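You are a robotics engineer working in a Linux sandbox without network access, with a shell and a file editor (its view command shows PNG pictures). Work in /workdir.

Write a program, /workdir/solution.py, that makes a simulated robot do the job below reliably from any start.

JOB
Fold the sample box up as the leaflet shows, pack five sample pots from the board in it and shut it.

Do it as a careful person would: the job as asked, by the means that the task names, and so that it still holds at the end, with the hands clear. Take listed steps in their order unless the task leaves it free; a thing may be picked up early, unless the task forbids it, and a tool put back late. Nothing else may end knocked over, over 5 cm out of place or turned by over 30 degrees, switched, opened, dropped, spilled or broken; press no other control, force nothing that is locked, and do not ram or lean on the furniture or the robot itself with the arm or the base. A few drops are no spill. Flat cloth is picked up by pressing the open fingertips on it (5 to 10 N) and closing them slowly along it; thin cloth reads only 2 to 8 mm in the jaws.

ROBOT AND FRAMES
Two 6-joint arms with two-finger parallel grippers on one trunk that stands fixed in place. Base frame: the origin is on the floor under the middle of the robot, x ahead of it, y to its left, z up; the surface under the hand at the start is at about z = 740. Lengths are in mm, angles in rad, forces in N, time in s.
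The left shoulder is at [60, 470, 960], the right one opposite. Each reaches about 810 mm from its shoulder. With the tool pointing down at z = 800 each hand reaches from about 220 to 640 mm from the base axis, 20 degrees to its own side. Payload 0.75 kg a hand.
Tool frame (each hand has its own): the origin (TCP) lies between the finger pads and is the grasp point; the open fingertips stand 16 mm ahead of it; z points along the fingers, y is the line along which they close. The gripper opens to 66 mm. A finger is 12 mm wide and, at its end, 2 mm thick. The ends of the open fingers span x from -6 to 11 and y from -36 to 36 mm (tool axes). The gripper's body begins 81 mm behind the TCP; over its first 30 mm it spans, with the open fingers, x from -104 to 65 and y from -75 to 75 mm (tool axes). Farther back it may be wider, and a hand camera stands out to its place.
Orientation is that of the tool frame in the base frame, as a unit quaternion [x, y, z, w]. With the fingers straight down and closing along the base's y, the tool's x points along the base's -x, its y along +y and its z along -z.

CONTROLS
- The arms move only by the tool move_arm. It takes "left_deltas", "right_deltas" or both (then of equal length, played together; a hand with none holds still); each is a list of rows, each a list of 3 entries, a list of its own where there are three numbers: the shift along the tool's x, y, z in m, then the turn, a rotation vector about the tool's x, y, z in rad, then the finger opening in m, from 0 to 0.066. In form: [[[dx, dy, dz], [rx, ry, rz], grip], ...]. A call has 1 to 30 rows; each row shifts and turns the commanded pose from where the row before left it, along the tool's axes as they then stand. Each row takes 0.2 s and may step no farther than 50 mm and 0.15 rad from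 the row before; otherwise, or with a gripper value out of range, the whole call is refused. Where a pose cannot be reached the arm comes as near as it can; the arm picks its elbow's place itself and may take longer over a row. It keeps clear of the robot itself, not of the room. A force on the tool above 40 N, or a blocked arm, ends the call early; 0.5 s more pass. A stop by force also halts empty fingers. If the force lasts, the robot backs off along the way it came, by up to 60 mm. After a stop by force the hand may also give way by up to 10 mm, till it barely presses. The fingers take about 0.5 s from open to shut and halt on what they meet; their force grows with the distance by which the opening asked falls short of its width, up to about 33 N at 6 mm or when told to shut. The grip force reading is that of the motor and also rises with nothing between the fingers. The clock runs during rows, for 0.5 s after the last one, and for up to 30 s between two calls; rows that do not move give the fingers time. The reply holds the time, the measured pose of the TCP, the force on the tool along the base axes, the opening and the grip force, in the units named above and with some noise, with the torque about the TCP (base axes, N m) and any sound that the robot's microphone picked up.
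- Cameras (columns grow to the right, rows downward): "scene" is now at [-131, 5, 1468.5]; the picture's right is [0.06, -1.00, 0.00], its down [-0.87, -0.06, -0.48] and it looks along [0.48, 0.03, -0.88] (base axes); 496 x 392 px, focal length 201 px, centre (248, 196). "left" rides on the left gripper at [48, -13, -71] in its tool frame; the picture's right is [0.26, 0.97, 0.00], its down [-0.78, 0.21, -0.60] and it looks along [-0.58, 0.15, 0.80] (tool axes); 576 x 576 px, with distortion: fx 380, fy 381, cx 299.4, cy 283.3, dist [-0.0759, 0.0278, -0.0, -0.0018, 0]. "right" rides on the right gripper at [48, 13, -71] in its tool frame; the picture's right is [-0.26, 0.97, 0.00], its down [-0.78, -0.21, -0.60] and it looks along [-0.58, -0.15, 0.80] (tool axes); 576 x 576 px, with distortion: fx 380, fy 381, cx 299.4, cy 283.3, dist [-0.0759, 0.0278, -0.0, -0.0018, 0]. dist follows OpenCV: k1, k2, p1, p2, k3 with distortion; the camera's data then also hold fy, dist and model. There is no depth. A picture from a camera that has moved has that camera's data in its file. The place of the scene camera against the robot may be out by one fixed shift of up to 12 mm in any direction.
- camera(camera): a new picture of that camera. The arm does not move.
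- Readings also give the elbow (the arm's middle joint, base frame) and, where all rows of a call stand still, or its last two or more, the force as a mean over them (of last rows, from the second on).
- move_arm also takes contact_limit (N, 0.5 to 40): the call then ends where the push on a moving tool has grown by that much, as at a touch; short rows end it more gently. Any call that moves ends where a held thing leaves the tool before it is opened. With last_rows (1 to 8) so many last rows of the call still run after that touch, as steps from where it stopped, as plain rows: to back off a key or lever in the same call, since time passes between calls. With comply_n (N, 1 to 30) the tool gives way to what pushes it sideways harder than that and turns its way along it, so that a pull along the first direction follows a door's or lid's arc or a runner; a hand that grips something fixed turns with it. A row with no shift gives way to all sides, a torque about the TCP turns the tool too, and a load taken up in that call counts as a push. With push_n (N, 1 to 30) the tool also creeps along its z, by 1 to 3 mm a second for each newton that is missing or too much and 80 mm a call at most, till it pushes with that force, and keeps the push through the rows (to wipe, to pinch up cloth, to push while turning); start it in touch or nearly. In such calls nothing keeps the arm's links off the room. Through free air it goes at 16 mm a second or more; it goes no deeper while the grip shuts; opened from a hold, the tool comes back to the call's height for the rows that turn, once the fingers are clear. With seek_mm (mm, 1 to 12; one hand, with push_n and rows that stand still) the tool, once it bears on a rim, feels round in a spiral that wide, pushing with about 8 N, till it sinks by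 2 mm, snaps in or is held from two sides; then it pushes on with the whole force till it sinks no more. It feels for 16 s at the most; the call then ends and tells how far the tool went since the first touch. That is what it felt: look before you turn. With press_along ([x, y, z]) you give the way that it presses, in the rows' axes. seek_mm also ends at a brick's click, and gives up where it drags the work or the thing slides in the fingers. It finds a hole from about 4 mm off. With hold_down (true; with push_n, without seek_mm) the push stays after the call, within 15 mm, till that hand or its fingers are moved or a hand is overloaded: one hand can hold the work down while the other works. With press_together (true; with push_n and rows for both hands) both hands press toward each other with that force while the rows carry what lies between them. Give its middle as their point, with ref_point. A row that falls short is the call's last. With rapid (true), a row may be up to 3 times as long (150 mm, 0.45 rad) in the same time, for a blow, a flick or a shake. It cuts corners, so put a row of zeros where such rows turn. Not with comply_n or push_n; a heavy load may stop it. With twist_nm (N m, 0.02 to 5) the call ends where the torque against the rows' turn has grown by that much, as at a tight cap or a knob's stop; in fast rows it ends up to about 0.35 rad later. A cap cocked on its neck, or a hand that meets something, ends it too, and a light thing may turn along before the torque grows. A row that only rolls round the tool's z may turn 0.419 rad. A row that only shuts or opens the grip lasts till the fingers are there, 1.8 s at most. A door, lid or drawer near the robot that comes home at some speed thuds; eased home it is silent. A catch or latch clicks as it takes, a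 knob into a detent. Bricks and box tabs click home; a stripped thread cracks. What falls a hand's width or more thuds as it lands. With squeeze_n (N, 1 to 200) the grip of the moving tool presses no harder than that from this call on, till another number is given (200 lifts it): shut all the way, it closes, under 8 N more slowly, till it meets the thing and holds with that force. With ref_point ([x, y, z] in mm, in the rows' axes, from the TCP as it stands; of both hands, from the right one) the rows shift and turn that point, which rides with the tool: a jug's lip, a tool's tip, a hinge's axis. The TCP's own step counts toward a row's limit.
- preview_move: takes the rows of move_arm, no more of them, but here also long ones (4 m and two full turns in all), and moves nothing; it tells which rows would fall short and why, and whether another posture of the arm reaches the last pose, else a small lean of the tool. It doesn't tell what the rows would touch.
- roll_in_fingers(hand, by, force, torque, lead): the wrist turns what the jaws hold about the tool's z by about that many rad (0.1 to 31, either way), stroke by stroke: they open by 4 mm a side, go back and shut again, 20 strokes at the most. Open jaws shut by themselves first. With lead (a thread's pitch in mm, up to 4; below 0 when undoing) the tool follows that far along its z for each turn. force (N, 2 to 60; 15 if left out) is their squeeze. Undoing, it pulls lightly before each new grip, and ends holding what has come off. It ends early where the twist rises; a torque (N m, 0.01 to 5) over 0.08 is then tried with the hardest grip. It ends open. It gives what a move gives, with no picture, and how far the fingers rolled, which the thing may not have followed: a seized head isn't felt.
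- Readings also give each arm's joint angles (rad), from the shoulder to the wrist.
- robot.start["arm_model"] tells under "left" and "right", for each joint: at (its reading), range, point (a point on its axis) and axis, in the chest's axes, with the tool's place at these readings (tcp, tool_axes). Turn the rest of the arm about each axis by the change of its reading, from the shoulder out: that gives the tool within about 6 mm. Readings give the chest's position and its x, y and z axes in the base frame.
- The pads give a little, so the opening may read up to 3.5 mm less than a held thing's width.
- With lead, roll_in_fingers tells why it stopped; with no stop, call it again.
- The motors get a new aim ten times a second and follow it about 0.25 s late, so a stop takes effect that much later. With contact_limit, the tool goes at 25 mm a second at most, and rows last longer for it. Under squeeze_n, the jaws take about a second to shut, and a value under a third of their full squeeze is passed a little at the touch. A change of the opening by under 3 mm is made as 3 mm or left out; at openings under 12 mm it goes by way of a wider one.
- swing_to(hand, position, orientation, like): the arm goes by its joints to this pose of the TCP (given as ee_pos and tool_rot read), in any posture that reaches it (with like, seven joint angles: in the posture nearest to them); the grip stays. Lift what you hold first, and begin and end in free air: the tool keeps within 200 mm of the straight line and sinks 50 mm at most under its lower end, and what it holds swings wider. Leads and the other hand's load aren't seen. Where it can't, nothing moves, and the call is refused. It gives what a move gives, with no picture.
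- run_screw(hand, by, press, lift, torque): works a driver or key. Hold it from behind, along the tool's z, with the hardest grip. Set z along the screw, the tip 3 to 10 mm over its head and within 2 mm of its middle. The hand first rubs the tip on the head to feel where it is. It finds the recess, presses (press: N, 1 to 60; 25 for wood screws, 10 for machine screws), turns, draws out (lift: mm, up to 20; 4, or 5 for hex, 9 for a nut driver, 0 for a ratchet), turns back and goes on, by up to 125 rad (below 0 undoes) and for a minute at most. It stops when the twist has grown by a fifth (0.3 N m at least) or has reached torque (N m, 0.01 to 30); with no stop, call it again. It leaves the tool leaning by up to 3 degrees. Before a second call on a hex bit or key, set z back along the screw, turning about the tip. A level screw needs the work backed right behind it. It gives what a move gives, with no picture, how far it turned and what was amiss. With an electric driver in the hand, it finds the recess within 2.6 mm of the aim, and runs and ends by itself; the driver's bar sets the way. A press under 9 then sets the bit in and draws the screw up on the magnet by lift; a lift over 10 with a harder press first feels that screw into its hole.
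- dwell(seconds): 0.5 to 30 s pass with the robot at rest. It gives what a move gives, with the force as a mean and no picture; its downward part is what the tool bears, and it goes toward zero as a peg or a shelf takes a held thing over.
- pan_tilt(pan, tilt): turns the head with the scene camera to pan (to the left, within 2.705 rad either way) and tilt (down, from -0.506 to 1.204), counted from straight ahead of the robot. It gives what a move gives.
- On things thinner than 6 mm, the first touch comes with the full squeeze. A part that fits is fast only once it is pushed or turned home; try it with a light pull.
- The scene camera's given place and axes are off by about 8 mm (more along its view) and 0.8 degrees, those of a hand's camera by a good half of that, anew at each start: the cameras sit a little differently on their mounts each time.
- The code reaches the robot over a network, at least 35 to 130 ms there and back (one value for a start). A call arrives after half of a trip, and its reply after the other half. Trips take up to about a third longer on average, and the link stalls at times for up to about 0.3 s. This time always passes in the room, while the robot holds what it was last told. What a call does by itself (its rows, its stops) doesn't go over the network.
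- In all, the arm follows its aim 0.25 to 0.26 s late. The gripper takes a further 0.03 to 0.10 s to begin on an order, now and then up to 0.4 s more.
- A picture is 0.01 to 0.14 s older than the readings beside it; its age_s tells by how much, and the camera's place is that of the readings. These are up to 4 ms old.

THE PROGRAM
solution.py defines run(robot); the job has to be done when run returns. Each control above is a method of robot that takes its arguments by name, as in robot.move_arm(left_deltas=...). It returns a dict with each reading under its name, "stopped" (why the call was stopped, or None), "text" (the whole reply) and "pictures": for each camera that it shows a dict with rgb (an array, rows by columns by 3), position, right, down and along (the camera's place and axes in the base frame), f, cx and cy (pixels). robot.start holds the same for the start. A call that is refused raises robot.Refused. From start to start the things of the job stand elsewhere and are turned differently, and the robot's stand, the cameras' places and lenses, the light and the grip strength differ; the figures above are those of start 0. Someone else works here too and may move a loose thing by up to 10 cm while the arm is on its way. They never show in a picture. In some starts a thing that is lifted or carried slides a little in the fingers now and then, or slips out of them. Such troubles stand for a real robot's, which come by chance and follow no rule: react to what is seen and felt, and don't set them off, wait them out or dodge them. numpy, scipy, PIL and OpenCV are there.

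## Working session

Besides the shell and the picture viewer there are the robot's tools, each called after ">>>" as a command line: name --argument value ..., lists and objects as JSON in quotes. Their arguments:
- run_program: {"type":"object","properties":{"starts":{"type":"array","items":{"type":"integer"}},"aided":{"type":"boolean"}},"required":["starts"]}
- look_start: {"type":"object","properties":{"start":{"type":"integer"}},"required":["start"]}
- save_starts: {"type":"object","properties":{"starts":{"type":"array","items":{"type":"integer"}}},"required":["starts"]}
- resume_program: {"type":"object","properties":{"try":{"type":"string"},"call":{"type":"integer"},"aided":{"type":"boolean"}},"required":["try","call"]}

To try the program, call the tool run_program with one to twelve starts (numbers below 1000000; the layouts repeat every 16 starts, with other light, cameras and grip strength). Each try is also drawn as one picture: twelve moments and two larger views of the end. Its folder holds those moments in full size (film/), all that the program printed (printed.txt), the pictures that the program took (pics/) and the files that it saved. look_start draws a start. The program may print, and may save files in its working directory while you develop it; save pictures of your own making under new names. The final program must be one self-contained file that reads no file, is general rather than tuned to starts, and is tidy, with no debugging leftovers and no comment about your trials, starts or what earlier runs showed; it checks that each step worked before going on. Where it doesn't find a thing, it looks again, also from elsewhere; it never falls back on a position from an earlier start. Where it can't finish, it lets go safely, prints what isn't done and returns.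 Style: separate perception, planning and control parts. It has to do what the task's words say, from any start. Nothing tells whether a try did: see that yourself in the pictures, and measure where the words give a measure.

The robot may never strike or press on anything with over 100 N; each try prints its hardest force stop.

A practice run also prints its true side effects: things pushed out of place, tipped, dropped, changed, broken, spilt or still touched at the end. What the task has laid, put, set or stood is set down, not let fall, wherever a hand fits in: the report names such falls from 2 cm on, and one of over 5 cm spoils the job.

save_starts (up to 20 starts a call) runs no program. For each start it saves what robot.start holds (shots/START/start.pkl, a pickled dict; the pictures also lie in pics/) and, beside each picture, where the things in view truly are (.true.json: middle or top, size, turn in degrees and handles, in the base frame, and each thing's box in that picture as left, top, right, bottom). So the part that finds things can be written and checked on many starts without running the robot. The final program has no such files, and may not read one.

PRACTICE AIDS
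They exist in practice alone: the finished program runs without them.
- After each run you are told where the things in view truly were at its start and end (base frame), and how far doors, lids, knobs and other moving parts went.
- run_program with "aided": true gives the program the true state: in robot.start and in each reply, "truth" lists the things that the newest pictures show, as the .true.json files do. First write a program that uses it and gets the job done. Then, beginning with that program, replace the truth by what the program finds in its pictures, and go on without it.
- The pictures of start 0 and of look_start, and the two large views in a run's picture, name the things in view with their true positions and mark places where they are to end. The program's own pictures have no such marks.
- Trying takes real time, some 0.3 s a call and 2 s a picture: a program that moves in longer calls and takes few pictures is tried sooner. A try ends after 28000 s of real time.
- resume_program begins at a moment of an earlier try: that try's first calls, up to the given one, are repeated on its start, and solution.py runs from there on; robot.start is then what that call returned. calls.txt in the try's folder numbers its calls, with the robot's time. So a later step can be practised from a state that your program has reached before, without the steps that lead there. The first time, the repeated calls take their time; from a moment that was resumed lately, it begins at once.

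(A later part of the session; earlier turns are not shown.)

```bash
cd /workdir && ls && wc -l src/* && cat src/a_base.py
```

```text
cam.py
dev
edgeres.py
errfit.py
errfit2.py
fing.py
fing2.py
flatfit.py
geo_truth.py
ident.py
ident2.py
ident3.py
ident4.py
kin0.py
lay.py
mk.sh
mm.py
mont.py
mosaic.py
pics
rect.py
runs
servo.py
shape.py
shots
solution.py
src
start0
tmp
  417 src/a_base.py
  454 src/b_vision.py
  300 src/c_plan.py
  134 src/d_control.py
 1305 total
"""Fold a roll-end sample box, pack five pots in it and shut it.

Parts: geometry, models (arms, hands, box), perception, planning, control, and the job itself.
Lengths are in mm. Joint angles are in rad, all other angles in degrees. The box frame has its origin on the table
under the middle of the base panel, Y toward the lid and X to the right as seen from the front wall.
"""
import functools
import itertools
from dataclasses import dataclass, field, replace

import cv2
import numpy as np
from scipy.sparse import coo_matrix
from scipy.sparse.csgraph import dijkstra
from scipy.spatial.distance import cdist
from scipy.spatial.transform import Rotation


class Trouble(Exception):
    """A step cannot go on as it was planned."""


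# ======================================================================================================================
# Geometry
# ======================================================================================================================

X, Y, Z = np.eye(3)


def sind(angle):
    return np.sin(np.radians(angle))


def cosd(angle):
    return np.cos(np.radians(angle))


def unit(v):
    v = np.asarray(v, float)
    return v / np.maximum(np.linalg.norm(v, axis=-1, keepdims=True), 1e-12)


def spin(axis, angle):
    """Rotation matrices about coordinate axis 0, 1 or 2 for any array of angles in rad."""
    angle = np.asarray(angle, float)
    i, j = (axis + 1) % 3, (axis + 2) % 3
    rot = np.zeros(angle.shape + (3, 3))
    rot[..., axis, axis] = 1
    rot[..., i, i] = rot[..., j, j] = np.cos(angle)
    rot[..., j, i] = np.sin(angle)
    rot[..., i, j] = -rot[..., j, i]
    return rot


def turn(axis, degrees):
    return spin(axis, np.radians(degrees))


def from_rotvec(v):
    return cv2.Rodrigues(np.asarray(v, float))[0]


def to_rotvec(rot):
    return Rotation.from_matrix(rot).as_rotvec()


def rotate(rot, v):
    return (rot @ np.asarray(v, float)[..., None])[..., 0]


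def wrap(degrees):
    return (degrees + 180.0) % 360.0 - 180.0


def vectors(x, y, z):
    return np.stack(np.broadcast_arrays(x, y, z), axis=-1).astype(float)


def ramp(start, end, step):
    """Even values after start, up to and with end, at most step apart."""
    start, end = np.asarray(start, float), np.asarray(end, float)
    count = max(1, int(np.ceil(np.linalg.norm(end - start) / step)))
    return np.linspace(start, end, count + 1)[1:]


def polyline(points, step):
    points = np.asarray(points, float)
    return np.concatenate([points[:1]] + [ramp(a, b, step) for a, b in zip(points, points[1:])])


@dataclass
class Frame:
    origin: np.ndarray
    rot: np.ndarray

    @staticmethod
    def flat(x, y, yaw, z=0.0):
        return Frame(np.array([x, y, z], float), turn(2, yaw))

    @staticmethod
    def of_step(step):
        """The frame that is shifted by the first three numbers and turned by the last three."""
        return Frame(np.array(step[:3], float), from_rotvec(np.radians(step[3:])))

    def __matmul__(self, inner):
        return Frame(self.out(inner.origin), self.rot @ inner.rot)

    def inverse(self):
        return Frame(self.into(np.zeros(3)), self.rot.T)

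    def out(self, points):
        return np.asarray(points, float) @ self.rot.T + self.origin

    def into(self, points):
        return (np.asarray(points, float) - self.origin) @ self.rot


@dataclass
class Solid:
    """A block whose upright edges may be rounded off, up to a cylinder."""
    frame: Frame
    half: tuple
    rounding: float = 0.0

    def distance(self, points):
        beyond = np.abs(self.frame.into(points)) - self.half
        flat = beyond[..., :2] + self.rounding
        side = np.hypot(*np.moveaxis(np.maximum(flat, 0), -1, 0)) + np.minimum(flat.max(-1), 0) - self.rounding
        top = beyond[..., 2]
        return np.hypot(np.maximum(side, 0), np.maximum(top, 0)) + np.minimum(np.maximum(side, top), 0)

    def hides(self, eye, points, margin=0.0):
        start = self.frame.into(eye)
        ray = self.frame.into(points) - start + 1e-9
        half = np.add(self.half, margin)
        one, other = (-half - start) / ray, (half - start) / ray
        return np.maximum(np.minimum(one, other).max(-1), 0) < np.minimum(np.maximum(one, other).min(-1), 1)


# ======================================================================================================================
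# Models: arms and hands
# ======================================================================================================================

HANDS = ('left', 'right')
OTHER = {'left': 'right', 'right': 'left'}
TABLE_Z = 740.0
SHOULDER = {'left': np.array([60.0, 470.0, 960.0]), 'right': np.array([60.0, -470.0, 960.0])}
UPPER_ARM, FOREARM, WRIST_TO_TCP = np.array([59.5, 0.0, 300.0]), 300.0, 199.8
JOINT_RANGE = np.array([[-3.054, 3.054], [-1.815, 1.2217], [0.3, 3.107], [-3.054, 3.054], [0.25, 2.199], [-3.054, 3.054]])
JOINT_STIFFNESS = np.array([75.0, 262.0, 330.0, 70.0, 145.0, 18.0])
FULL_GAP, TIP_AHEAD = 66.0, 16.0
PLINTH = Solid(Frame.flat(-67, 0, 0, 805), (250, 700, 33))


class Arm:
    """Where the links of one arm are, for an array of joint angles."""

    def __init__(self, hand, q):
        q = np.asarray(q, float)
        waist = spin(2, q[..., 0])
        upper = waist @ spin(1, q[..., 1])
        fore = upper @ spin(1, q[..., 2])
        rolled = fore @ spin(2, q[..., 3])
        self.rot = rolled @ spin(1, q[..., 4]) @ spin(2, q[..., 5])
        self.shoulder = np.broadcast_to(SHOULDER[hand], q.shape[:-1] + (3,))
        self.elbow = self.shoulder + upper @ UPPER_ARM
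        self.wrist = self.elbow + fore[..., 2] * FOREARM
        self.tcp = self.wrist + self.rot[..., 2] * WRIST_TO_TCP
        self.axes = np.stack([waist[..., 2], waist[..., 1], waist[..., 1], fore[..., 2], rolled[..., 1],
                              self.rot[..., 2]], axis=-2)
        self.pivots = np.stack([self.shoulder] * 2 + [self.elbow] + [self.wrist] * 3, axis=-2)

    def torques(self, point, force):
        """Joint torques in N m that go with a force at a point of the hand."""
        levers = np.cross(self.axes, point[..., None, :] - self.pivots)
        return (levers * np.asarray(force, float)[..., None, :]).sum(-1) / 1000

    def weight_torques(self):
        fore = self.wrist - self.elbow
        masses = [(0.8, self.shoulder + 0.75 * (self.elbow - self.shoulder), 1), (0.35, self.elbow + 0.35 * fore, 2),
                  (0.42, self.elbow + 0.83 * fore, 3), (0.12, self.wrist + 46 * self.rot[..., 2], 4),
                  (0.75, self.wrist + self.rot @ np.array([-10.0, 0.0, 110.0]), 5)]
        return sum(self.torques(place, -9.81 * mass * Z) * (np.arange(6) <= last) for mass, place, last in masses)

    def balls(self, gap):
        """Centres of the balls that cover fingers, hand and forearm, in the order of BALL_RADII."""
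        hand = hand_balls(gap) @ np.swapaxes(self.rot, -1, -2) + self.tcp[..., None, :]
        fore = self.wrist[..., None, :] + FOREARM_BALLS[:, None] * (self.elbow - self.wrist)[..., None, :]
        return np.concatenate([hand, fore], axis=-2)


def solve_arm(hand, tcp, rot):
    """Joint angles for tool poses, elbow up and wrist bent down. Beyond its length the arm is stretched out."""
    x, y, z = np.moveaxis(tcp - rot[..., 2] * WRIST_TO_TCP - SHOULDER[hand], -1, 0)
    upper, offset = np.linalg.norm(UPPER_ARM), np.arctan2(UPPER_ARM[0], UPPER_ARM[2])
    cosine = np.clip((x * x + y * y + z * z - upper ** 2 - FOREARM ** 2) / (2 * upper * FOREARM), -1, 1)
    bend = np.arccos(cosine)
    waist = np.arctan2(y, x)
    shoulder = np.arctan2(np.hypot(x, y), z) - np.arctan2(FOREARM * np.sin(bend), upper + FOREARM * cosine) - offset
    wrist = np.swapaxes(spin(2, waist) @ spin(1, shoulder + bend + offset), -1, -2) @ rot
    return np.stack([waist, shoulder, bend + offset, np.arctan2(wrist[..., 1, 2], wrist[..., 0, 2]),
                     np.arccos(np.clip(wrist[..., 2, 2], -1, 1)), np.arctan2(wrist[..., 2, 1], -wrist[..., 2, 0])], -1)


def cover_hand():
    """Balls (x, y, z, radius) in the tool frame, for shut fingers, and the finger that each one rides on."""
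    finger = [(x, y, z, r) for xs, y, z, r in [((1, 7), 1.7, 13, 2.6), ((-1, 9), 4, 4, 4), ((-3, 10), 6, -6, 6),
                                               ((-5, 12), 9, -18, 8), ((-10, 3, 16), 13, -33, 10),
                                               ((-16, 2, 19), 16, -48, 12), ((-10, 10), 17, -64, 12)] for x in xs]
    body = [(x, y, -85, 13) for x in (-9, 9) for y in (-64, -43, -21, 0, 21, 43, 64)]
    body += [(x, y, z, 20) for x in (-19, -2) for y in (-13, 13) for z in (-110, -135)]
    body += [(x, y, z, 17) for x, z in ((-97, -113), (-76, -121), (-50, -118)) for y in (-9, 9)]
    body += [(x, y, -84, 14) for x in (32, 52) for y in (-13, 13)]
    body += [(-3, 0, z, 40) for z in (-165, -195)]
    balls = [(x, side * y, z, r) for side in (-1, 1) for x, y, z, r in finger] + body
    return np.array(balls, float), np.repeat([-1.0, 1.0, 0.0], [len(finger), len(finger), len(body)])


HAND_BALLS, BALL_SIDES = cover_hand()
FOREARM_BALLS = np.linspace(0.15, 0.9, 6)
BALL_RADII = np.r_[HAND_BALLS[:, 3], np.full(len(FOREARM_BALLS), 36.0)]
ON_FINGER = np.r_[BALL_SIDES != 0, np.zeros(len(FOREARM_BALLS), bool)]


def hand_balls(gap):
    return HAND_BALLS[:, :3] + np.multiply.outer(np.asarray(gap, float) / 2, BALL_SIDES)[..., None] * Y


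def hand_rot(heading=0.0, tilt=0.0, lean=0.0, flip=1):
    """Fingers down, closing along the heading; the wrist tilts toward the heading and leans to the left of it.

    The finger at flip * y of the tool is the one that lies ahead."""
    upright = np.array([[0.0, flip, 0.0], [flip, 0.0, 0.0], [0.0, 0.0, -1.0]])
    return turn(2, heading) @ turn(1, tilt) @ turn(0, -np.asarray(lean, float)) @ upright


def fingertip(rot, side=0, gap=0.0):
    """In the tool frame, the lowest point of one finger's end (side +-1) or the point between the two (side 0)."""
    return vectors(4 - 5 * np.clip(10 * rot[..., 2, 0], -1, 1), np.multiply(side, gap) / 2, TIP_AHEAD)


@dataclass
class Stroke:
    """Poses of a hand in a row, with the finger gap, the opening to ask for, and the force to exert at the tip."""
    tcp: np.ndarray
    rot: np.ndarray
    tip: np.ndarray
    gap: np.ndarray
    grip: np.ndarray
    force: np.ndarray

    @staticmethod
    def of_tip(points, rot, gap=0.0, side=0, grip=None, force=(0, 0, 0)):
        points, rot = np.atleast_2d(np.asarray(points, float)), np.asarray(rot, float).reshape(-1, 3, 3)
        count = max(len(points), len(rot), np.size(gap), np.size(grip), len(np.atleast_2d(force)))
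        rot, gap = np.broadcast_to(rot, (count, 3, 3)), np.broadcast_to(np.asarray(gap, float), count)
        points = np.broadcast_to(points, (count, 3))
        grip = np.clip(np.broadcast_to(gap if grip is None else grip, count), 0, FULL_GAP)
        return Stroke(points - rotate(rot, fingertip(rot, side, gap)), rot, points, gap, grip,
                      np.broadcast_to(np.asarray(force, float), (count, 3)))

    def __len__(self):
        return len(self.tcp)

    def __add__(self, other):
        return Stroke(*(np.concatenate(pair) for pair in zip(vars(self).values(), vars(other).values())))

    def __getitem__(self, rows):
        rows = [rows] if np.isscalar(rows) else rows
        return Stroke(*(part[rows] for part in vars(self).values()))

    def placed(self, frame):
        return Stroke(frame.out(self.tcp), frame.rot @ self.rot, frame.out(self.tip), self.gap, self.grip,
                      self.force @ frame.rot.T)

    def shifted(self, by):
        return replace(self, tcp=self.tcp + by, tip=self.tip + by)

    def onward(self, by, step):
        """A straight move on from the last pose."""
        shifts = ramp(np.zeros(3), by, step)
        return self[[-1] * len(shifts)].shifted(shifts)

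    def pushing(self, force):
        return replace(self, force=np.broadcast_to(np.asarray(force, float), self.force.shape))

    def opened(self, gap):
        return replace(self, gap=np.full(len(self), float(gap)), grip=np.full(len(self), float(gap)))


# ======================================================================================================================
# Models: the box and the things around it
# ======================================================================================================================

CARD = 3.0
SET_SHARE = 0.58
POT_RADIUS, POT_HEIGHT, POT_LID, POT_COUNT = 21.0, 25.0, 9.0, 5
BOARD_HALF = (80.0, 120.0, 4.5)
LEAFLET_SHEET = np.array([(-210, -96.5, 0), (210, -96.5, 0), (210, 40, 265), (-210, 40, 265)])
TAB_SPAN, TAB_LENGTH, SLOT_SPAN, SLOT_ROW = (39, 72), 2.8, (38, 74), (-69.5, -65.5)


@dataclass
class Panel:
    """A panel of the flat blank: its outline, the middle of its crease, and the heading from it to its parent."""
    parent: str
    crease: tuple
    heading: float
    outline: list

    def __post_init__(self):
        self.outline = np.array(self.outline, float)
        self.frame = Frame.flat(*self.crease, self.heading)
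        self.length = -self.frame.into(vectors(*self.outline.T, 0))[:, 0].min()

    def mirrored(self):
        return Panel(self.parent.replace('right', 'left'), (-self.crease[0], self.crease[1]), 180 - self.heading,
                     self.outline[::-1] * (-1, 1))

    def folded(self, angle):
        """The move that takes the flat panel to this angle against its parent."""
        hinge = self.frame.origin + Z * CARD / 2
        rot = self.frame.rot @ turn(1, angle) @ self.frame.rot.T
        return Frame(hinge - rot @ hinge, rot)


def cut_blank():
    def both(half):
        return half + [(-x, y) for x, y in half[::-1]]

    panels = {
        'base': Panel('', (0, 0), 0, both([(101.5, -74), (101.5, 74)])),
        'right side': Panel('base', (101.5, 0), 180, [(101.5, -70.7), (150.8, -70.7), (150.8, 70.8), (101.5, 70.8)]),
        'right front ear': Panel('right side', (126, -70.7), 90,
                                 [(104.2, -70.7), (104.2, -129.8), (139, -129.8), (148.7, -110), (148.7, -70.7)]),
        'right back ear': Panel('right side', (126, 70.8), -90,
                                [(103.5, 70.8), (148.5, 70.8), (148.5, 108.5), (138.5, 128.6), (103.5, 128.6)]),
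        'front wall': Panel('base', (0, -74), 90, both([(102.4, -123.4), (102.4, -74)])),
        'wall top': Panel('front wall', (0, -123.4), 90, both([(98.3, -130.1), (98.5, -123.4)])),
        'inner wall': Panel('wall top', (0, -130.1), 90, both([(96.7, -175.6), (98.3, -130.1)])),
        'back wall': Panel('base', (0, 74), -90, both([(101.3, 74), (101.3, 123.2)])),
        'lid': Panel('back wall', (0, 123.2), -90, both([(96.8, 123.2), (96.8, 261.2)])),
        'right lid wing': Panel('lid', (96.8, 207), 180, [(96.8, 129), (106.5, 133), (115.8, 140.7), (125.7, 153.5),
                                                          (136.4, 174.6), (136.4, 239), (96.8, 253.8)]),
        'lid flap': Panel('lid', (0, 261.5), -90, both([(90.8, 261.5), (79.3, 300)])),
    }
    panels.update({name.replace('right', 'left'): p.mirrored() for name, p in panels.items() if 'right' in name})
    return panels


PANELS = cut_blank()


@dataclass
class Box:
    x: float
    y: float
    yaw: float
    angles: dict = field(default_factory=lambda: dict.fromkeys(list(PANELS)[1:], 0.0))

    @property
    def frame(self):
        return on_table(self.place)

    @property
    def place(self):
        return np.array([self.x, self.y, self.yaw])

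    def at(self, place):
        return Box(*map(float, place), dict(self.angles))

    def bent(self, angles):
        return Box(self.x, self.y, self.yaw, {**self.angles, **angles})

    def panel_frames(self):
        """For each panel, the frame that takes its points in the flat blank to where they now are."""
        frames = {'base': self.frame}
        for name, angle in self.angles.items():
            frames[name] = frames[PANELS[name].parent] @ PANELS[name].folded(angle)
        return frames

    def solids(self):
        result = {}
        for name, frame in self.panel_frames().items():
            low, high = PANELS[name].outline.min(0), PANELS[name].outline.max(0)
            result[name] = Solid(frame @ Frame.flat(*(low + high) / 2, 0, CARD / 2), (*(high - low) / 2, CARD / 2))
        return result

    def raised_solids(self):
        return {name: solid for name, solid in self.solids().items() if solid.frame.origin[2] > TABLE_Z + 1.5 * CARD}

    def rim(self, step):
        """Points along the outlines of all panels."""
        return np.concatenate([frame.out(polyline(vectors(*np.r_[PANELS[name].outline, PANELS[name].outline[:1]].T,
                                                          CARD / 2), step)[1:])
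                               for name, frame in self.panel_frames().items()])


def on_table(place):
    return Frame.flat(*place, TABLE_Z)


def board_solid(place):
    return Solid(on_table(place) @ Frame.flat(0, 0, 0, BOARD_HALF[2]), BOARD_HALF)


def leaflet_solids(place):
    """The leaning sheet and the plate that it stands on."""
    (half, foot, _), (_, top, height) = LEAFLET_SHEET[1:3]
    sheet = Frame(np.array([0, (foot + top) / 2, height / 2]), turn(0, np.degrees(np.arctan2(height, top - foot))))
    return [Solid(on_table(place) @ sheet, (half, np.hypot(height, top - foot) / 2, 2)),
            Solid(on_table(place) @ Frame.flat(0, 0, 0, 10), (half, -foot, 10))]


def pot_solid(foot):
    return Solid(Frame.flat(foot[0], foot[1], 0, foot[2] + POT_HEIGHT / 2), (POT_RADIUS, POT_RADIUS, POT_HEIGHT / 2),
                 POT_RADIUS)
```

```bash
cd /workdir && cat src/b_vision.py
```

```text
# ======================================================================================================================
# Perception: models of the things are laid over the pictures and moved until their edges match
# ======================================================================================================================

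# How the logarithms of red, green and blue rise from the surroundings into a thing; UNKNOWN takes any change.
CARD_TONE, BOARD_TONE, WHITE_TONE, UNKNOWN = np.array([[-1.2, 3.4, -1.2], [-3, 6.3, -3], [0, 0, 0.8], [0, 0, 0]])
ANY_TONES = np.array([[0, 1, 0], [-1, 2, -1], [1.5, 0, -1.5]], np.float32)
CLEAR_EDGE = 0.2
JOINT_DOUBT = np.radians([0.5, 1.2, 1.5, 2.0, 3.0, 2.0])
MOUNT_DOUBT = {'scene': (8, 8, 8, 0.8, 0.8, 0.8), 'left': (4, 4, 4, 0.3, 0.3, 0.3), 'right': (4, 4, 4, 0.3, 0.3, 0.3)}
POSE_DOUBT = (0.8, 0.8, 0.8, 0.2, 0.2, 0.2)


@dataclass
class Calibration:
    """Where a camera is said to sit on its hand, and how the arm and the camera differ from what is said."""
    seat: Frame = None
    joints: np.ndarray = field(default_factory=lambda: np.zeros(6))
    shift: np.ndarray = field(default_factory=lambda: np.zeros(3))
    mount: np.ndarray = field(default_factory=lambda: np.zeros(6))
    touched: bool = False


def read_pose(reading, hand):
    return np.array(reading[hand + '_ee_pos'], float), Rotation.from_quat(reading[hand + '_tool_rot']).as_matrix()


def read_joints(reading, hand):
    return solve_arm(hand, *read_pose(reading, hand))


def read_gap(reading, hand):
    return float(np.clip(reading[hand + '_finger_gap'], 0, FULL_GAP))


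def read_camera(picture):
    axes = Rotation.from_matrix(np.column_stack([picture['right'], picture['down'], picture['along']]))
    return Frame(np.array(picture['position'], float), axes.as_matrix())


def first_calibrations(start):
    seats = {hand: Frame(*read_pose(start, hand)).inverse() @ read_camera(start['pictures'][hand]) for hand in HANDS}
    return {camera: Calibration(seats.get(camera)) for camera in ('scene',) + HANDS}


class View:
    """One picture and the place of the camera that took it."""

    def __init__(self, camera, picture, reading, calibrations):
        self.camera, self.calibrations = camera, calibrations
        self.tones = np.log(cv2.GaussianBlur(picture['rgb'].astype(np.float32), (0, 0), 0.8) + 10)
        self.focal = np.array([picture['f'], picture.get('fy', picture['f'])])
        self.centre = np.array([picture['cx'], picture['cy']])
        self.distortion = np.array(picture.get('dist', np.zeros(5)), float)
        self.joints = {hand: read_joints(reading, hand) for hand in HANDS}
        self.gaps = {hand: read_gap(reading, hand) for hand in HANDS}
        self.mounted = calibrations[camera].seat or read_camera(picture)
        if camera in HANDS:
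            tool = read_camera(picture) @ self.mounted.inverse()
            self.joints[camera] = solve_arm(camera, tool.origin, tool.rot)
        self.nudge = np.zeros(6)
        self.blind = self.find_blind()

    def carrier(self):
        """The true frame of the hand that carries the camera."""
        if self.camera not in HANDS:
            return Frame.flat(0, 0, 0)
        calibration = self.calibrations[self.camera]
        arm = Arm(self.camera, self.joints[self.camera] + calibration.joints)
        return Frame(arm.tcp + calibration.shift, arm.rot) @ Frame.of_step(self.nudge)

    def frame(self):
        return self.carrier() @ self.mounted @ Frame.of_step(self.calibrations[self.camera].mount)

    def project(self, points):
        """Pixels of points given in the camera's frame."""
        flat = points[..., :2] / np.maximum(points[..., 2:], 1)
        x, y = flat[..., 0], flat[..., 1]
        k1, k2, p1, p2, _ = self.distortion
        r2 = np.minimum(x * x + y * y, 2.5)
        skew = np.stack([2 * p1 * x * y + p2 * (r2 + 2 * x * x), p1 * (r2 + 2 * y * y) + 2 * p2 * x * y], -1)
        return (flat * (1 + k1 * r2 + k2 * r2 * r2)[..., None] + skew) * self.focal + self.centre

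    def rays(self, pixels):
        matrix = np.array([[self.focal[0], 0, self.centre[0]], [0, self.focal[1], self.centre[1]], Z])
        flat = cv2.undistortPoints(np.asarray(pixels, float).reshape(-1, 1, 2), matrix, self.distortion)[:, 0]
        return unit(vectors(*flat.T, 1)) @ self.frame().rot.T

    def find_blind(self, cell=4):
        """The pixels in which the robot itself, or the rim of the picture, is in the way."""
        rows, columns = self.tones.shape[:2]
        grid = np.stack(np.meshgrid(np.arange(cell / 2, columns, cell), np.arange(cell / 2, rows, cell)), -1)
        eye, rays = self.frame().origin, self.rays(grid)
        blind = PLINTH.hides(eye, eye + 1500 * rays, 6)
        for hand in HANDS:
            if hand == self.camera:
                centres, radii = self.carrier().out(hand_balls(self.gaps[hand])) - eye, HAND_BALLS[:, 3] + 3
                centres, radii = centres[BALL_SIDES != 0], radii[BALL_SIDES != 0]
            else:
                arm = Arm(hand, self.joints[hand] + self.calibrations[hand].joints)
                centres, radii = arm.balls(self.gaps[hand]) - eye, BALL_RADII + 8
            ahead = np.maximum(rays @ centres.T, 0)
            blind |= ((centres ** 2).sum(-1) - ahead ** 2 < radii ** 2).any(-1)
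        blind = cv2.resize(blind.reshape(grid.shape[:2]).astype(np.uint8), (columns, rows), interpolation=0)
        return np.pad(blind[3:-3, 3:-3], 3, constant_values=1) > 0

    def index(self, pixels):
        rows, columns = self.blind.shape
        return (np.clip(pixels[..., 1] + 0.5, 0, rows - 1).astype(int),
                np.clip(pixels[..., 0] + 0.5, 0, columns - 1).astype(int))

    def match(self, inner, outer, tone):
        """For each row of pairs of points in the camera's frame, how well the pairs lie across edges."""
        inner, outer = self.index(self.project(inner)), self.index(self.project(outer))
        strength = edge_strength(self.tones[inner] - self.tones[outer], tone) / CLEAR_EDGE
        return (np.clip(strength - 0.4, -0.4, 1) * ~(self.blind[inner] | self.blind[outer])).mean(-1)


def edge_strength(change, tone):
    strength = (change * tone).sum(-1)
    return strength if tone.any(-1).all() else np.where(tone.any(-1), strength, np.linalg.norm(change @ ANY_TONES.T, axis=-1))


@dataclass
class Edges:
    """Points on the edges of a thing, each with the way along and out of the edge, its tone and the part it is on."""
    points: np.ndarray
    along: np.ndarray
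    outward: np.ndarray
    tone: np.ndarray
    part: np.ndarray

    @staticmethod
    def of_outline(corners, step, tone, part=0, closed=True):
        """For corners that run counterclockwise round a flat face."""
        corners = np.asarray(corners, float)
        ends = np.roll(corners, -1, axis=0)
        normal = unit(np.cross(corners - corners[0], ends - corners[0]).sum(0))
        points, along = [], []
        for a, b in zip(corners, ends if closed else ends[:-1]):
            count = int(np.linalg.norm(b - a) / step + 0.3)
            points += [a + (b - a) * (i + 0.5) / count for i in range(count)]
            along += [unit(b - a)] * count
        return Edges(np.array(points), np.array(along), np.cross(along, normal), np.tile(tone, (len(points), 1)),
                     np.full(len(points), part))

    def __len__(self):
        return len(self.points)

    def __add__(self, other):
        return Edges(*(np.concatenate(pair) for pair in zip(vars(self).values(), vars(other).values())))

    def __getitem__(self, chosen):
        return Edges(*(part[chosen] for part in vars(self).values()))

    def placed(self, frames):
        origins, rots = np.array([f.origin for f in frames])[self.part], np.array([f.rot for f in frames])[self.part]
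        return Edges(rotate(rots, self.points) + origins, rotate(rots, self.along), rotate(rots, self.outward),
                     self.tone, np.zeros_like(self.part))


class Shape:
    """A rigid thing on the table, with the numbers that place it: x, y and yaw."""

    def __init__(self, values, outline=None):
        self.values, self.outline = np.array(values, float), outline

    def frames(self, view):
        return [on_table(self.values[:3])]

    def edges(self, view):
        return self.outline


def trace_blank():
    """The edges of all panels, and for each point on a crease the number of the panel that turns about it."""
    def rectangle(xs, ys):
        return vectors(np.take(sorted(xs), (0, 1, 1, 0)), np.take(sorted(ys), (0, 0, 1, 1)), CARD)

    names, traced, creases = list(PANELS), [], []
    for number, (name, panel) in enumerate(PANELS.items()):
        corners = vectors(*panel.outline.T, CARD)
        if cv2.contourArea(panel.outline.astype(np.float32), oriented=True) < 0:
            corners = corners[::-1]
        edges = Edges.of_outline(corners, 5, CARD_TONE, number)
        crease = np.zeros(len(edges), int)
        for other, neighbour in enumerate(PANELS.values()):
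            beyond = (edges.points + 1.2 * edges.outward)[:, :2]
            meets = [cv2.pointPolygonTest(neighbour.outline.astype(np.float32), tuple(p), False) > 0 for p in beyond]
            if other != number:
                crease[meets] = max(number, other)
        if name == 'inner wall':
            on_tab = (np.abs(np.abs(edges.points[:, 0]) - np.mean(TAB_SPAN)) < np.ptp(TAB_SPAN) / 2)
            edges.points[on_tab & (edges.outward[:, 1] < -0.9), 1] -= TAB_LENGTH
        traced.append(edges)
        creases.append(crease)
    for side in (-1, 1):
        slot = Edges.of_outline(rectangle(np.multiply(side, SLOT_SPAN), SLOT_ROW), 4, -CARD_TONE, names.index('base'))
        traced.append(slot)
        creases.append(np.zeros(len(slot), int))
    return sum(traced[1:], traced[0]), np.concatenate(creases)


BLANK_EDGES, BLANK_CREASES = trace_blank()


class BoxShape(Shape):
    """The box, with the angle of every panel after its place."""

    def __init__(self, box):
        super().__init__(np.r_[box.place, list(box.angles.values())])

    @property
    def box(self):
        return Box(*self.values[:3], dict(zip(list(PANELS)[1:], self.values[3:])))

    def frames(self, view):
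        return list(self.box.panel_frames().values())

    def edges(self, view):
        frames, eye = self.frames(view), view.frame().origin
        angles = np.r_[90.0, self.values[3:]]
        edges = BLANK_EDGES[np.abs(angles[BLANK_CREASES]) > 30]
        creased = BLANK_CREASES[np.abs(angles[BLANK_CREASES]) > 30] > 0
        raised = np.array([frame.rot[2, 2] < 0.97 or frame.out(PANELS[name].frame.origin)[2] > TABLE_Z + 8
                           for name, frame in zip(PANELS, frames)])[edges.part]
        edges.tone[raised | creased] = UNKNOWN
        edges.points[raised, 2] = CARD / 2
        placed = edges.placed(frames)
        near = placed.points + 5 * unit(eye - placed.points)
        hidden = [solid.hides(eye, near) & (edges.part != part) for part, solid in enumerate(self.box.solids().values())]
        return edges[~np.any(hidden, axis=0)]


class PotShape(Shape):
    """A pot, placed by x, y, an idle yaw and the height of its foot over the table."""

    def frames(self, view):
        return [Frame.flat(*self.values[:2], 0, TABLE_Z + self.values[3])]

    def edges(self, view):
        circle = np.linspace(0, 360, 36, endpoint=False)
        outward = vectors(cosd(circle), sind(circle), 0)
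        rim = Edges(POT_RADIUS * outward + POT_HEIGHT * Z, np.cross(Z, outward), outward,
                    np.tile(WHITE_TONE, (len(circle), 1)), np.zeros(len(circle), int))
        rim.points[outward @ self.frames(view)[0].into(view.frame().origin) > POT_RADIUS, 2] -= POT_LID
        return rim


class Fingers(Shape):
    """The two open fingers of the hand that carries the camera."""

    def frames(self, view):
        return [view.carrier()]

    def edges(self, view):
        lines = []
        for side in (-1, 1):
            inner, outer = vectors([-1.14, 9.12], side * (view.gaps[view.camera] / 2 - 0.18), TIP_AHEAD)
            corners = [inner + vectors(-10.2, 2.4 * side, -30), inner, outer, outer + vectors(5, 10.7 * side, -25)]
            lines.append(Edges.of_outline(corners, 1.6, UNKNOWN, closed=False))
        return lines[0] + lines[1]


class Sighting:
    """One thing in one view: where its edges should show, and where edges do show nearby."""

    def __init__(self, view, shape, screens=()):
        self.view, self.shape, self.screens = view, shape, screens

    def visible(self):
        edges = self.shape.edges(self.view)
        points, frame = edges.placed(self.shape.frames(self.view)).points, self.view.frame()
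        local = frame.into(points)
        seen = local[:, 2] > 20
        if not isinstance(self.shape, Fingers):
            seen &= ~self.view.blind[self.view.index(self.view.project(local))]
        for solid in self.screens:
            seen &= ~solid.hides(frame.origin, points)
        return edges[seen]

    def pixels(self, offset=0.0):
        points = self.edges.placed(self.shape.frames(self.view)).points
        return self.view.project(self.view.frame().into(points + offset))

    def measure(self, reach):
        self.edges = self.visible()
        placed, pixels = self.edges.placed(self.shape.frames(self.view)), self.pixels()
        self.normals = unit(self.pixels(placed.along) - pixels)[:, ::-1] * (1, -1)
        self.normals *= np.sign(((self.pixels(placed.outward) - pixels) * self.normals).sum(-1) + 1e-9)[:, None]
        self.found, self.weights = pixels, np.zeros(len(pixels))
        if not len(pixels):
            return
        steps = np.arange(-reach - 1.5, reach + 1.6, 0.5)
        line = (pixels[:, None] + steps[:, None] * self.normals[:, None]).astype(np.float32)
        tones = cv2.remap(self.view.tones, line, None, cv2.INTER_LINEAR, borderMode=cv2.BORDER_REPLICATE)
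        strength, steps = edge_strength(tones[:, :-4] - tones[:, 4:], self.edges.tone[:, None]), steps[2:-2]
        best = np.argmax((strength * np.exp(-0.5 * (steps / reach) ** 2))[:, 1:-1], axis=1) + 1
        before, peak, after = (strength[np.arange(len(best)), best + k] for k in (-1, 0, 1))
        between = np.clip((before - after) / np.minimum(before + after - 2 * peak, -1e-6) / 2, -1, 1)
        self.found = pixels + (steps[best] + between / 2)[:, None] * self.normals
        self.weights = np.clip(2 * peak / CLEAR_EDGE - 0.3, 0, 1)

    def misses(self):
        return ((self.found - self.pixels()) * self.normals).sum(-1)

    def agreement(self):
        """For each visible point of an edge, how far the picture bears it out."""
        self.measure(4)
        return self.weights * (np.abs(self.misses()) < 2.2)


def adjust(sightings, unknowns, reaches):
    """Changes the unknowns, given as (values, expected values, doubts), until the models' edges lie on the pictures'."""
    free = [(values, i, mean, doubt) for values, means, doubts in unknowns
            for i, (mean, doubt) in enumerate(zip(np.broadcast_to(means, len(values)).tolist(), doubts)) if doubt > 0]
    for reach in reaches:
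        for sighting in sightings:
            sighting.measure(reach)
        misses, weights = np.concatenate([s.misses() for s in sightings]), np.concatenate([s.weights for s in sightings])
        slopes = np.zeros((len(misses), len(free)))
        for column, (values, i, _, doubt) in enumerate(free):
            values[i] += doubt / 100
            slopes[:, column] = 100 * (misses - np.concatenate([s.misses() for s in sightings]))
            values[i] -= doubt / 100
        astray, step = np.array([(mean - values[i]) / doubt for values, i, mean, doubt in free]), np.zeros(len(free))
        for _ in range(8):
            trust = slopes.T * weights / (1 + ((misses - slopes @ step) / (reach / 4)) ** 2) / 4
            step = np.linalg.solve(trust @ slopes + np.eye(len(free)), trust @ misses + astray)
        for (values, i, _, doubt), change in zip(free, step):
            values[i] += change * doubt


def grid(*axes):
    return np.stack(np.meshgrid(*axes, indexing='ij'), -1).reshape(-1, len(axes))


def around(middle, reach, step):
    return middle + step * np.arange(-round(reach / step), round(reach / step) + 1)


def rate_places(view, shape, places, slack, count=110):
    """How well the picture shows the thing at each of many places (x, y, yaw), give or take the slack."""
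    edges = shape.edges(view).placed(shape.frames(view))
    edges = edges[np.unique(np.linspace(0, len(edges) - 1, count).astype(int))]
    home, camera = on_table(shape.values[:3]), view.frame()
    pairs = [home.into(edges.points + way * slack * edges.outward) for way in (-1, 1)]
    ratings = []
    for some in np.array_split(places, len(places) // 2000 + 1):
        rots, origins = np.swapaxes(turn(2, some[:, 2]), 1, 2), vectors(some[:, :1], some[:, 1:2], TABLE_Z)
        ratings.append(view.match(*(camera.into(points @ rots + origins) for points in pairs), edges.tone))
    return np.concatenate(ratings)


def search(view, shape, places, step, yaw_step):
    """Puts the thing at the best of these places, which lie a step apart; tells how well it shows there."""
    ratings = rate_places(view, shape, places, step)
    best = places[np.argsort(ratings)[-40:]]
    finer = (best[:, None] + grid(*[around(0, s / 2, s / 4) for s in (step, step, yaw_step)])).reshape(-1, 3)
    ratings = rate_places(view, shape, finer, max(step / 2, 3.0), 300)
    shape.values[:3] = finer[np.argmax(ratings)]
    return ratings.max()


def align(view, shape, reach):
    """Turns a hand's view by up to so many degrees, till the thing shows where it is held to be."""
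    edges = Sighting(view, shape).visible().placed(shape.frames(view))
    camera, hand = view.frame(), view.carrier()
    turns = grid(around(0, reach, 0.8), around(0, reach, 0.8), around(0, reach, 2.0))
    rots = Rotation.from_rotvec(turns, degrees=True).as_matrix()
    slack = 0.014 * np.linalg.norm(edges.points - camera.origin, axis=1, keepdims=True)
    ratings = view.match(*(camera.into(edges.points + way * slack * edges.outward) @ rots for way in (-1, 1)), edges.tone)
    rot = view.mounted.rot @ rots[np.argmax(ratings)] @ view.mounted.rot.T
    pivot = hand.into(camera.origin)
    view.nudge[:] = np.r_[pivot - rot @ pivot, np.degrees(to_rotvec(rot))]
    view.blind = view.find_blind()


def find_mount(view):
    """From the sight of its own fingers, finds where a hand's camera sits."""
    fingers, mount = Fingers([]), view.calibrations[view.camera].mount
    sighting = Sighting(view, fingers)
    mount[:] = 0
    sighting.measure(1)
    shifts = grid(around(0, 13, 1), around(0, 12, 1), around(0, 14, 2))
    pixels = view.project(view.mounted.into(sighting.edges.points) - shifts[:, None])
    tones = cv2.GaussianBlur(view.tones, (0, 0), 1.5)
    change = tones[view.index(pixels - 3 * sighting.normals)] - tones[view.index(pixels + 3 * sighting.normals)]
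    mount[:3] = shifts[np.argmax(np.minimum(edge_strength(change, UNKNOWN), 0.4).mean(-1))]
    adjust([sighting], [(mount, 0, MOUNT_DOUBT[view.camera])], (8, 5, 3))
    return sighting.agreement().mean()


def calibrate(views, shape):
    """Finds the errors of the arms and cameras, together with the place of the box, from several views of it."""
    calibrations, sightings = views[0].calibrations, [Sighting(view, shape) for view in views]
    unknowns = [(shape.values, shape.values, (30, 30, 10))]
    for camera in sorted({view.camera for view in views}):
        unknowns.append((calibrations[camera].mount, 0, MOUNT_DOUBT[camera]))
        if camera in HANDS:
            unknowns += [(calibrations[camera].joints, 0, JOINT_DOUBT), (calibrations[camera].shift, 0, (1.5, 1.5, 1.5))]
    for view in views:
        if view.camera in HANDS:
            sightings.append(Sighting(view, Fingers([])))
            unknowns.append((view.nudge, 0, POSE_DOUBT))
    adjust(sightings, unknowns, (5, 4, 3))
    return [s.agreement().mean() for s in sightings]


def find_blank(view):
    shape = BoxShape(Box(400, 0, 0))
    search(view, shape, grid(np.arange(190, 680, 14.0), np.arange(-480, 560, 14.0), np.arange(-180, 180, 6.0)), 14, 6)
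    sighting = Sighting(view, shape)
    adjust([sighting], [(shape.values, shape.values, (30, 30, 10))], (3, 2))
    return shape if sighting.agreement().sum() > 130 else None


def find_pots(view, middle, reach, foot, least=0.45):
    """The pots that stand at this height near a place, the clearest first."""
    eye = view.frame().origin
    step = max(2.0, np.linalg.norm(eye - vectors(*middle, TABLE_Z)) / 250)
    places = grid(around(middle[0], reach[0], step), around(middle[1], reach[1], step), [0.0])
    ratings = rate_places(view, PotShape([*middle, 0, foot]), places, 2 + step / 2)
    pots = []
    while ratings.max() > least and len(pots) < 2 * POT_COUNT:
        pot = PotShape([*places[np.argmax(ratings)], foot])
        adjust([Sighting(view, pot)], [(pot.values, pot.values, (5, 5))], (4, 3))
        ratings[np.linalg.norm(places[:, :2] - pot.values[:2], axis=1) < 1.7 * POT_RADIUS] = -1
        pots.append(vectors(*pot.values[:2], TABLE_Z + foot))
    return pots


def find_board(view, pots):
    middle = np.median(pots, axis=0)
    corners = vectors(*(np.array([(-1, -1), (1, -1), (1, 1), (-1, 1)]) * BOARD_HALF[:2]).T, 2 * BOARD_HALF[2])
    shape = Shape([*middle[:2], 0], Edges.of_outline(corners, 5, BOARD_TONE))
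    places = grid(around(middle[0], 60, 6), around(middle[1], 60, 6), np.arange(0, 180, 3.0))
    inside = np.abs(rotate(turn(2, -places[:, 2:]), np.array(pots) - vectors(places[:, :1], places[:, 1:2], 0)))
    carried = (inside[..., :2] < np.array(BOARD_HALF[:2]) - POT_RADIUS / 2).all(-1).sum(-1)
    search(view, shape, places[carried == carried.max()], 6, 3)
    adjust([Sighting(view, shape, map(pot_solid, pots))], [(shape.values, shape.values, (4, 4, 2))], (2,))
    return shape.values


def find_leaflet(view):
    """The place of the leaflet, which faces the robot, or None."""
    shape = Shape([600, 400, -90], Edges.of_outline(LEAFLET_SHEET, 8, WHITE_TONE))
    places = grid(np.arange(300, 950, 16.0), np.arange(-800, 800, 16.0), np.arange(-150, -29, 5.0))
    if search(view, shape, places, 16, 5) < 0.4:
        return None
    adjust([Sighting(view, shape)], [(shape.values, shape.values, (10, 10, 4))], (3, 2))
    return shape.values
```

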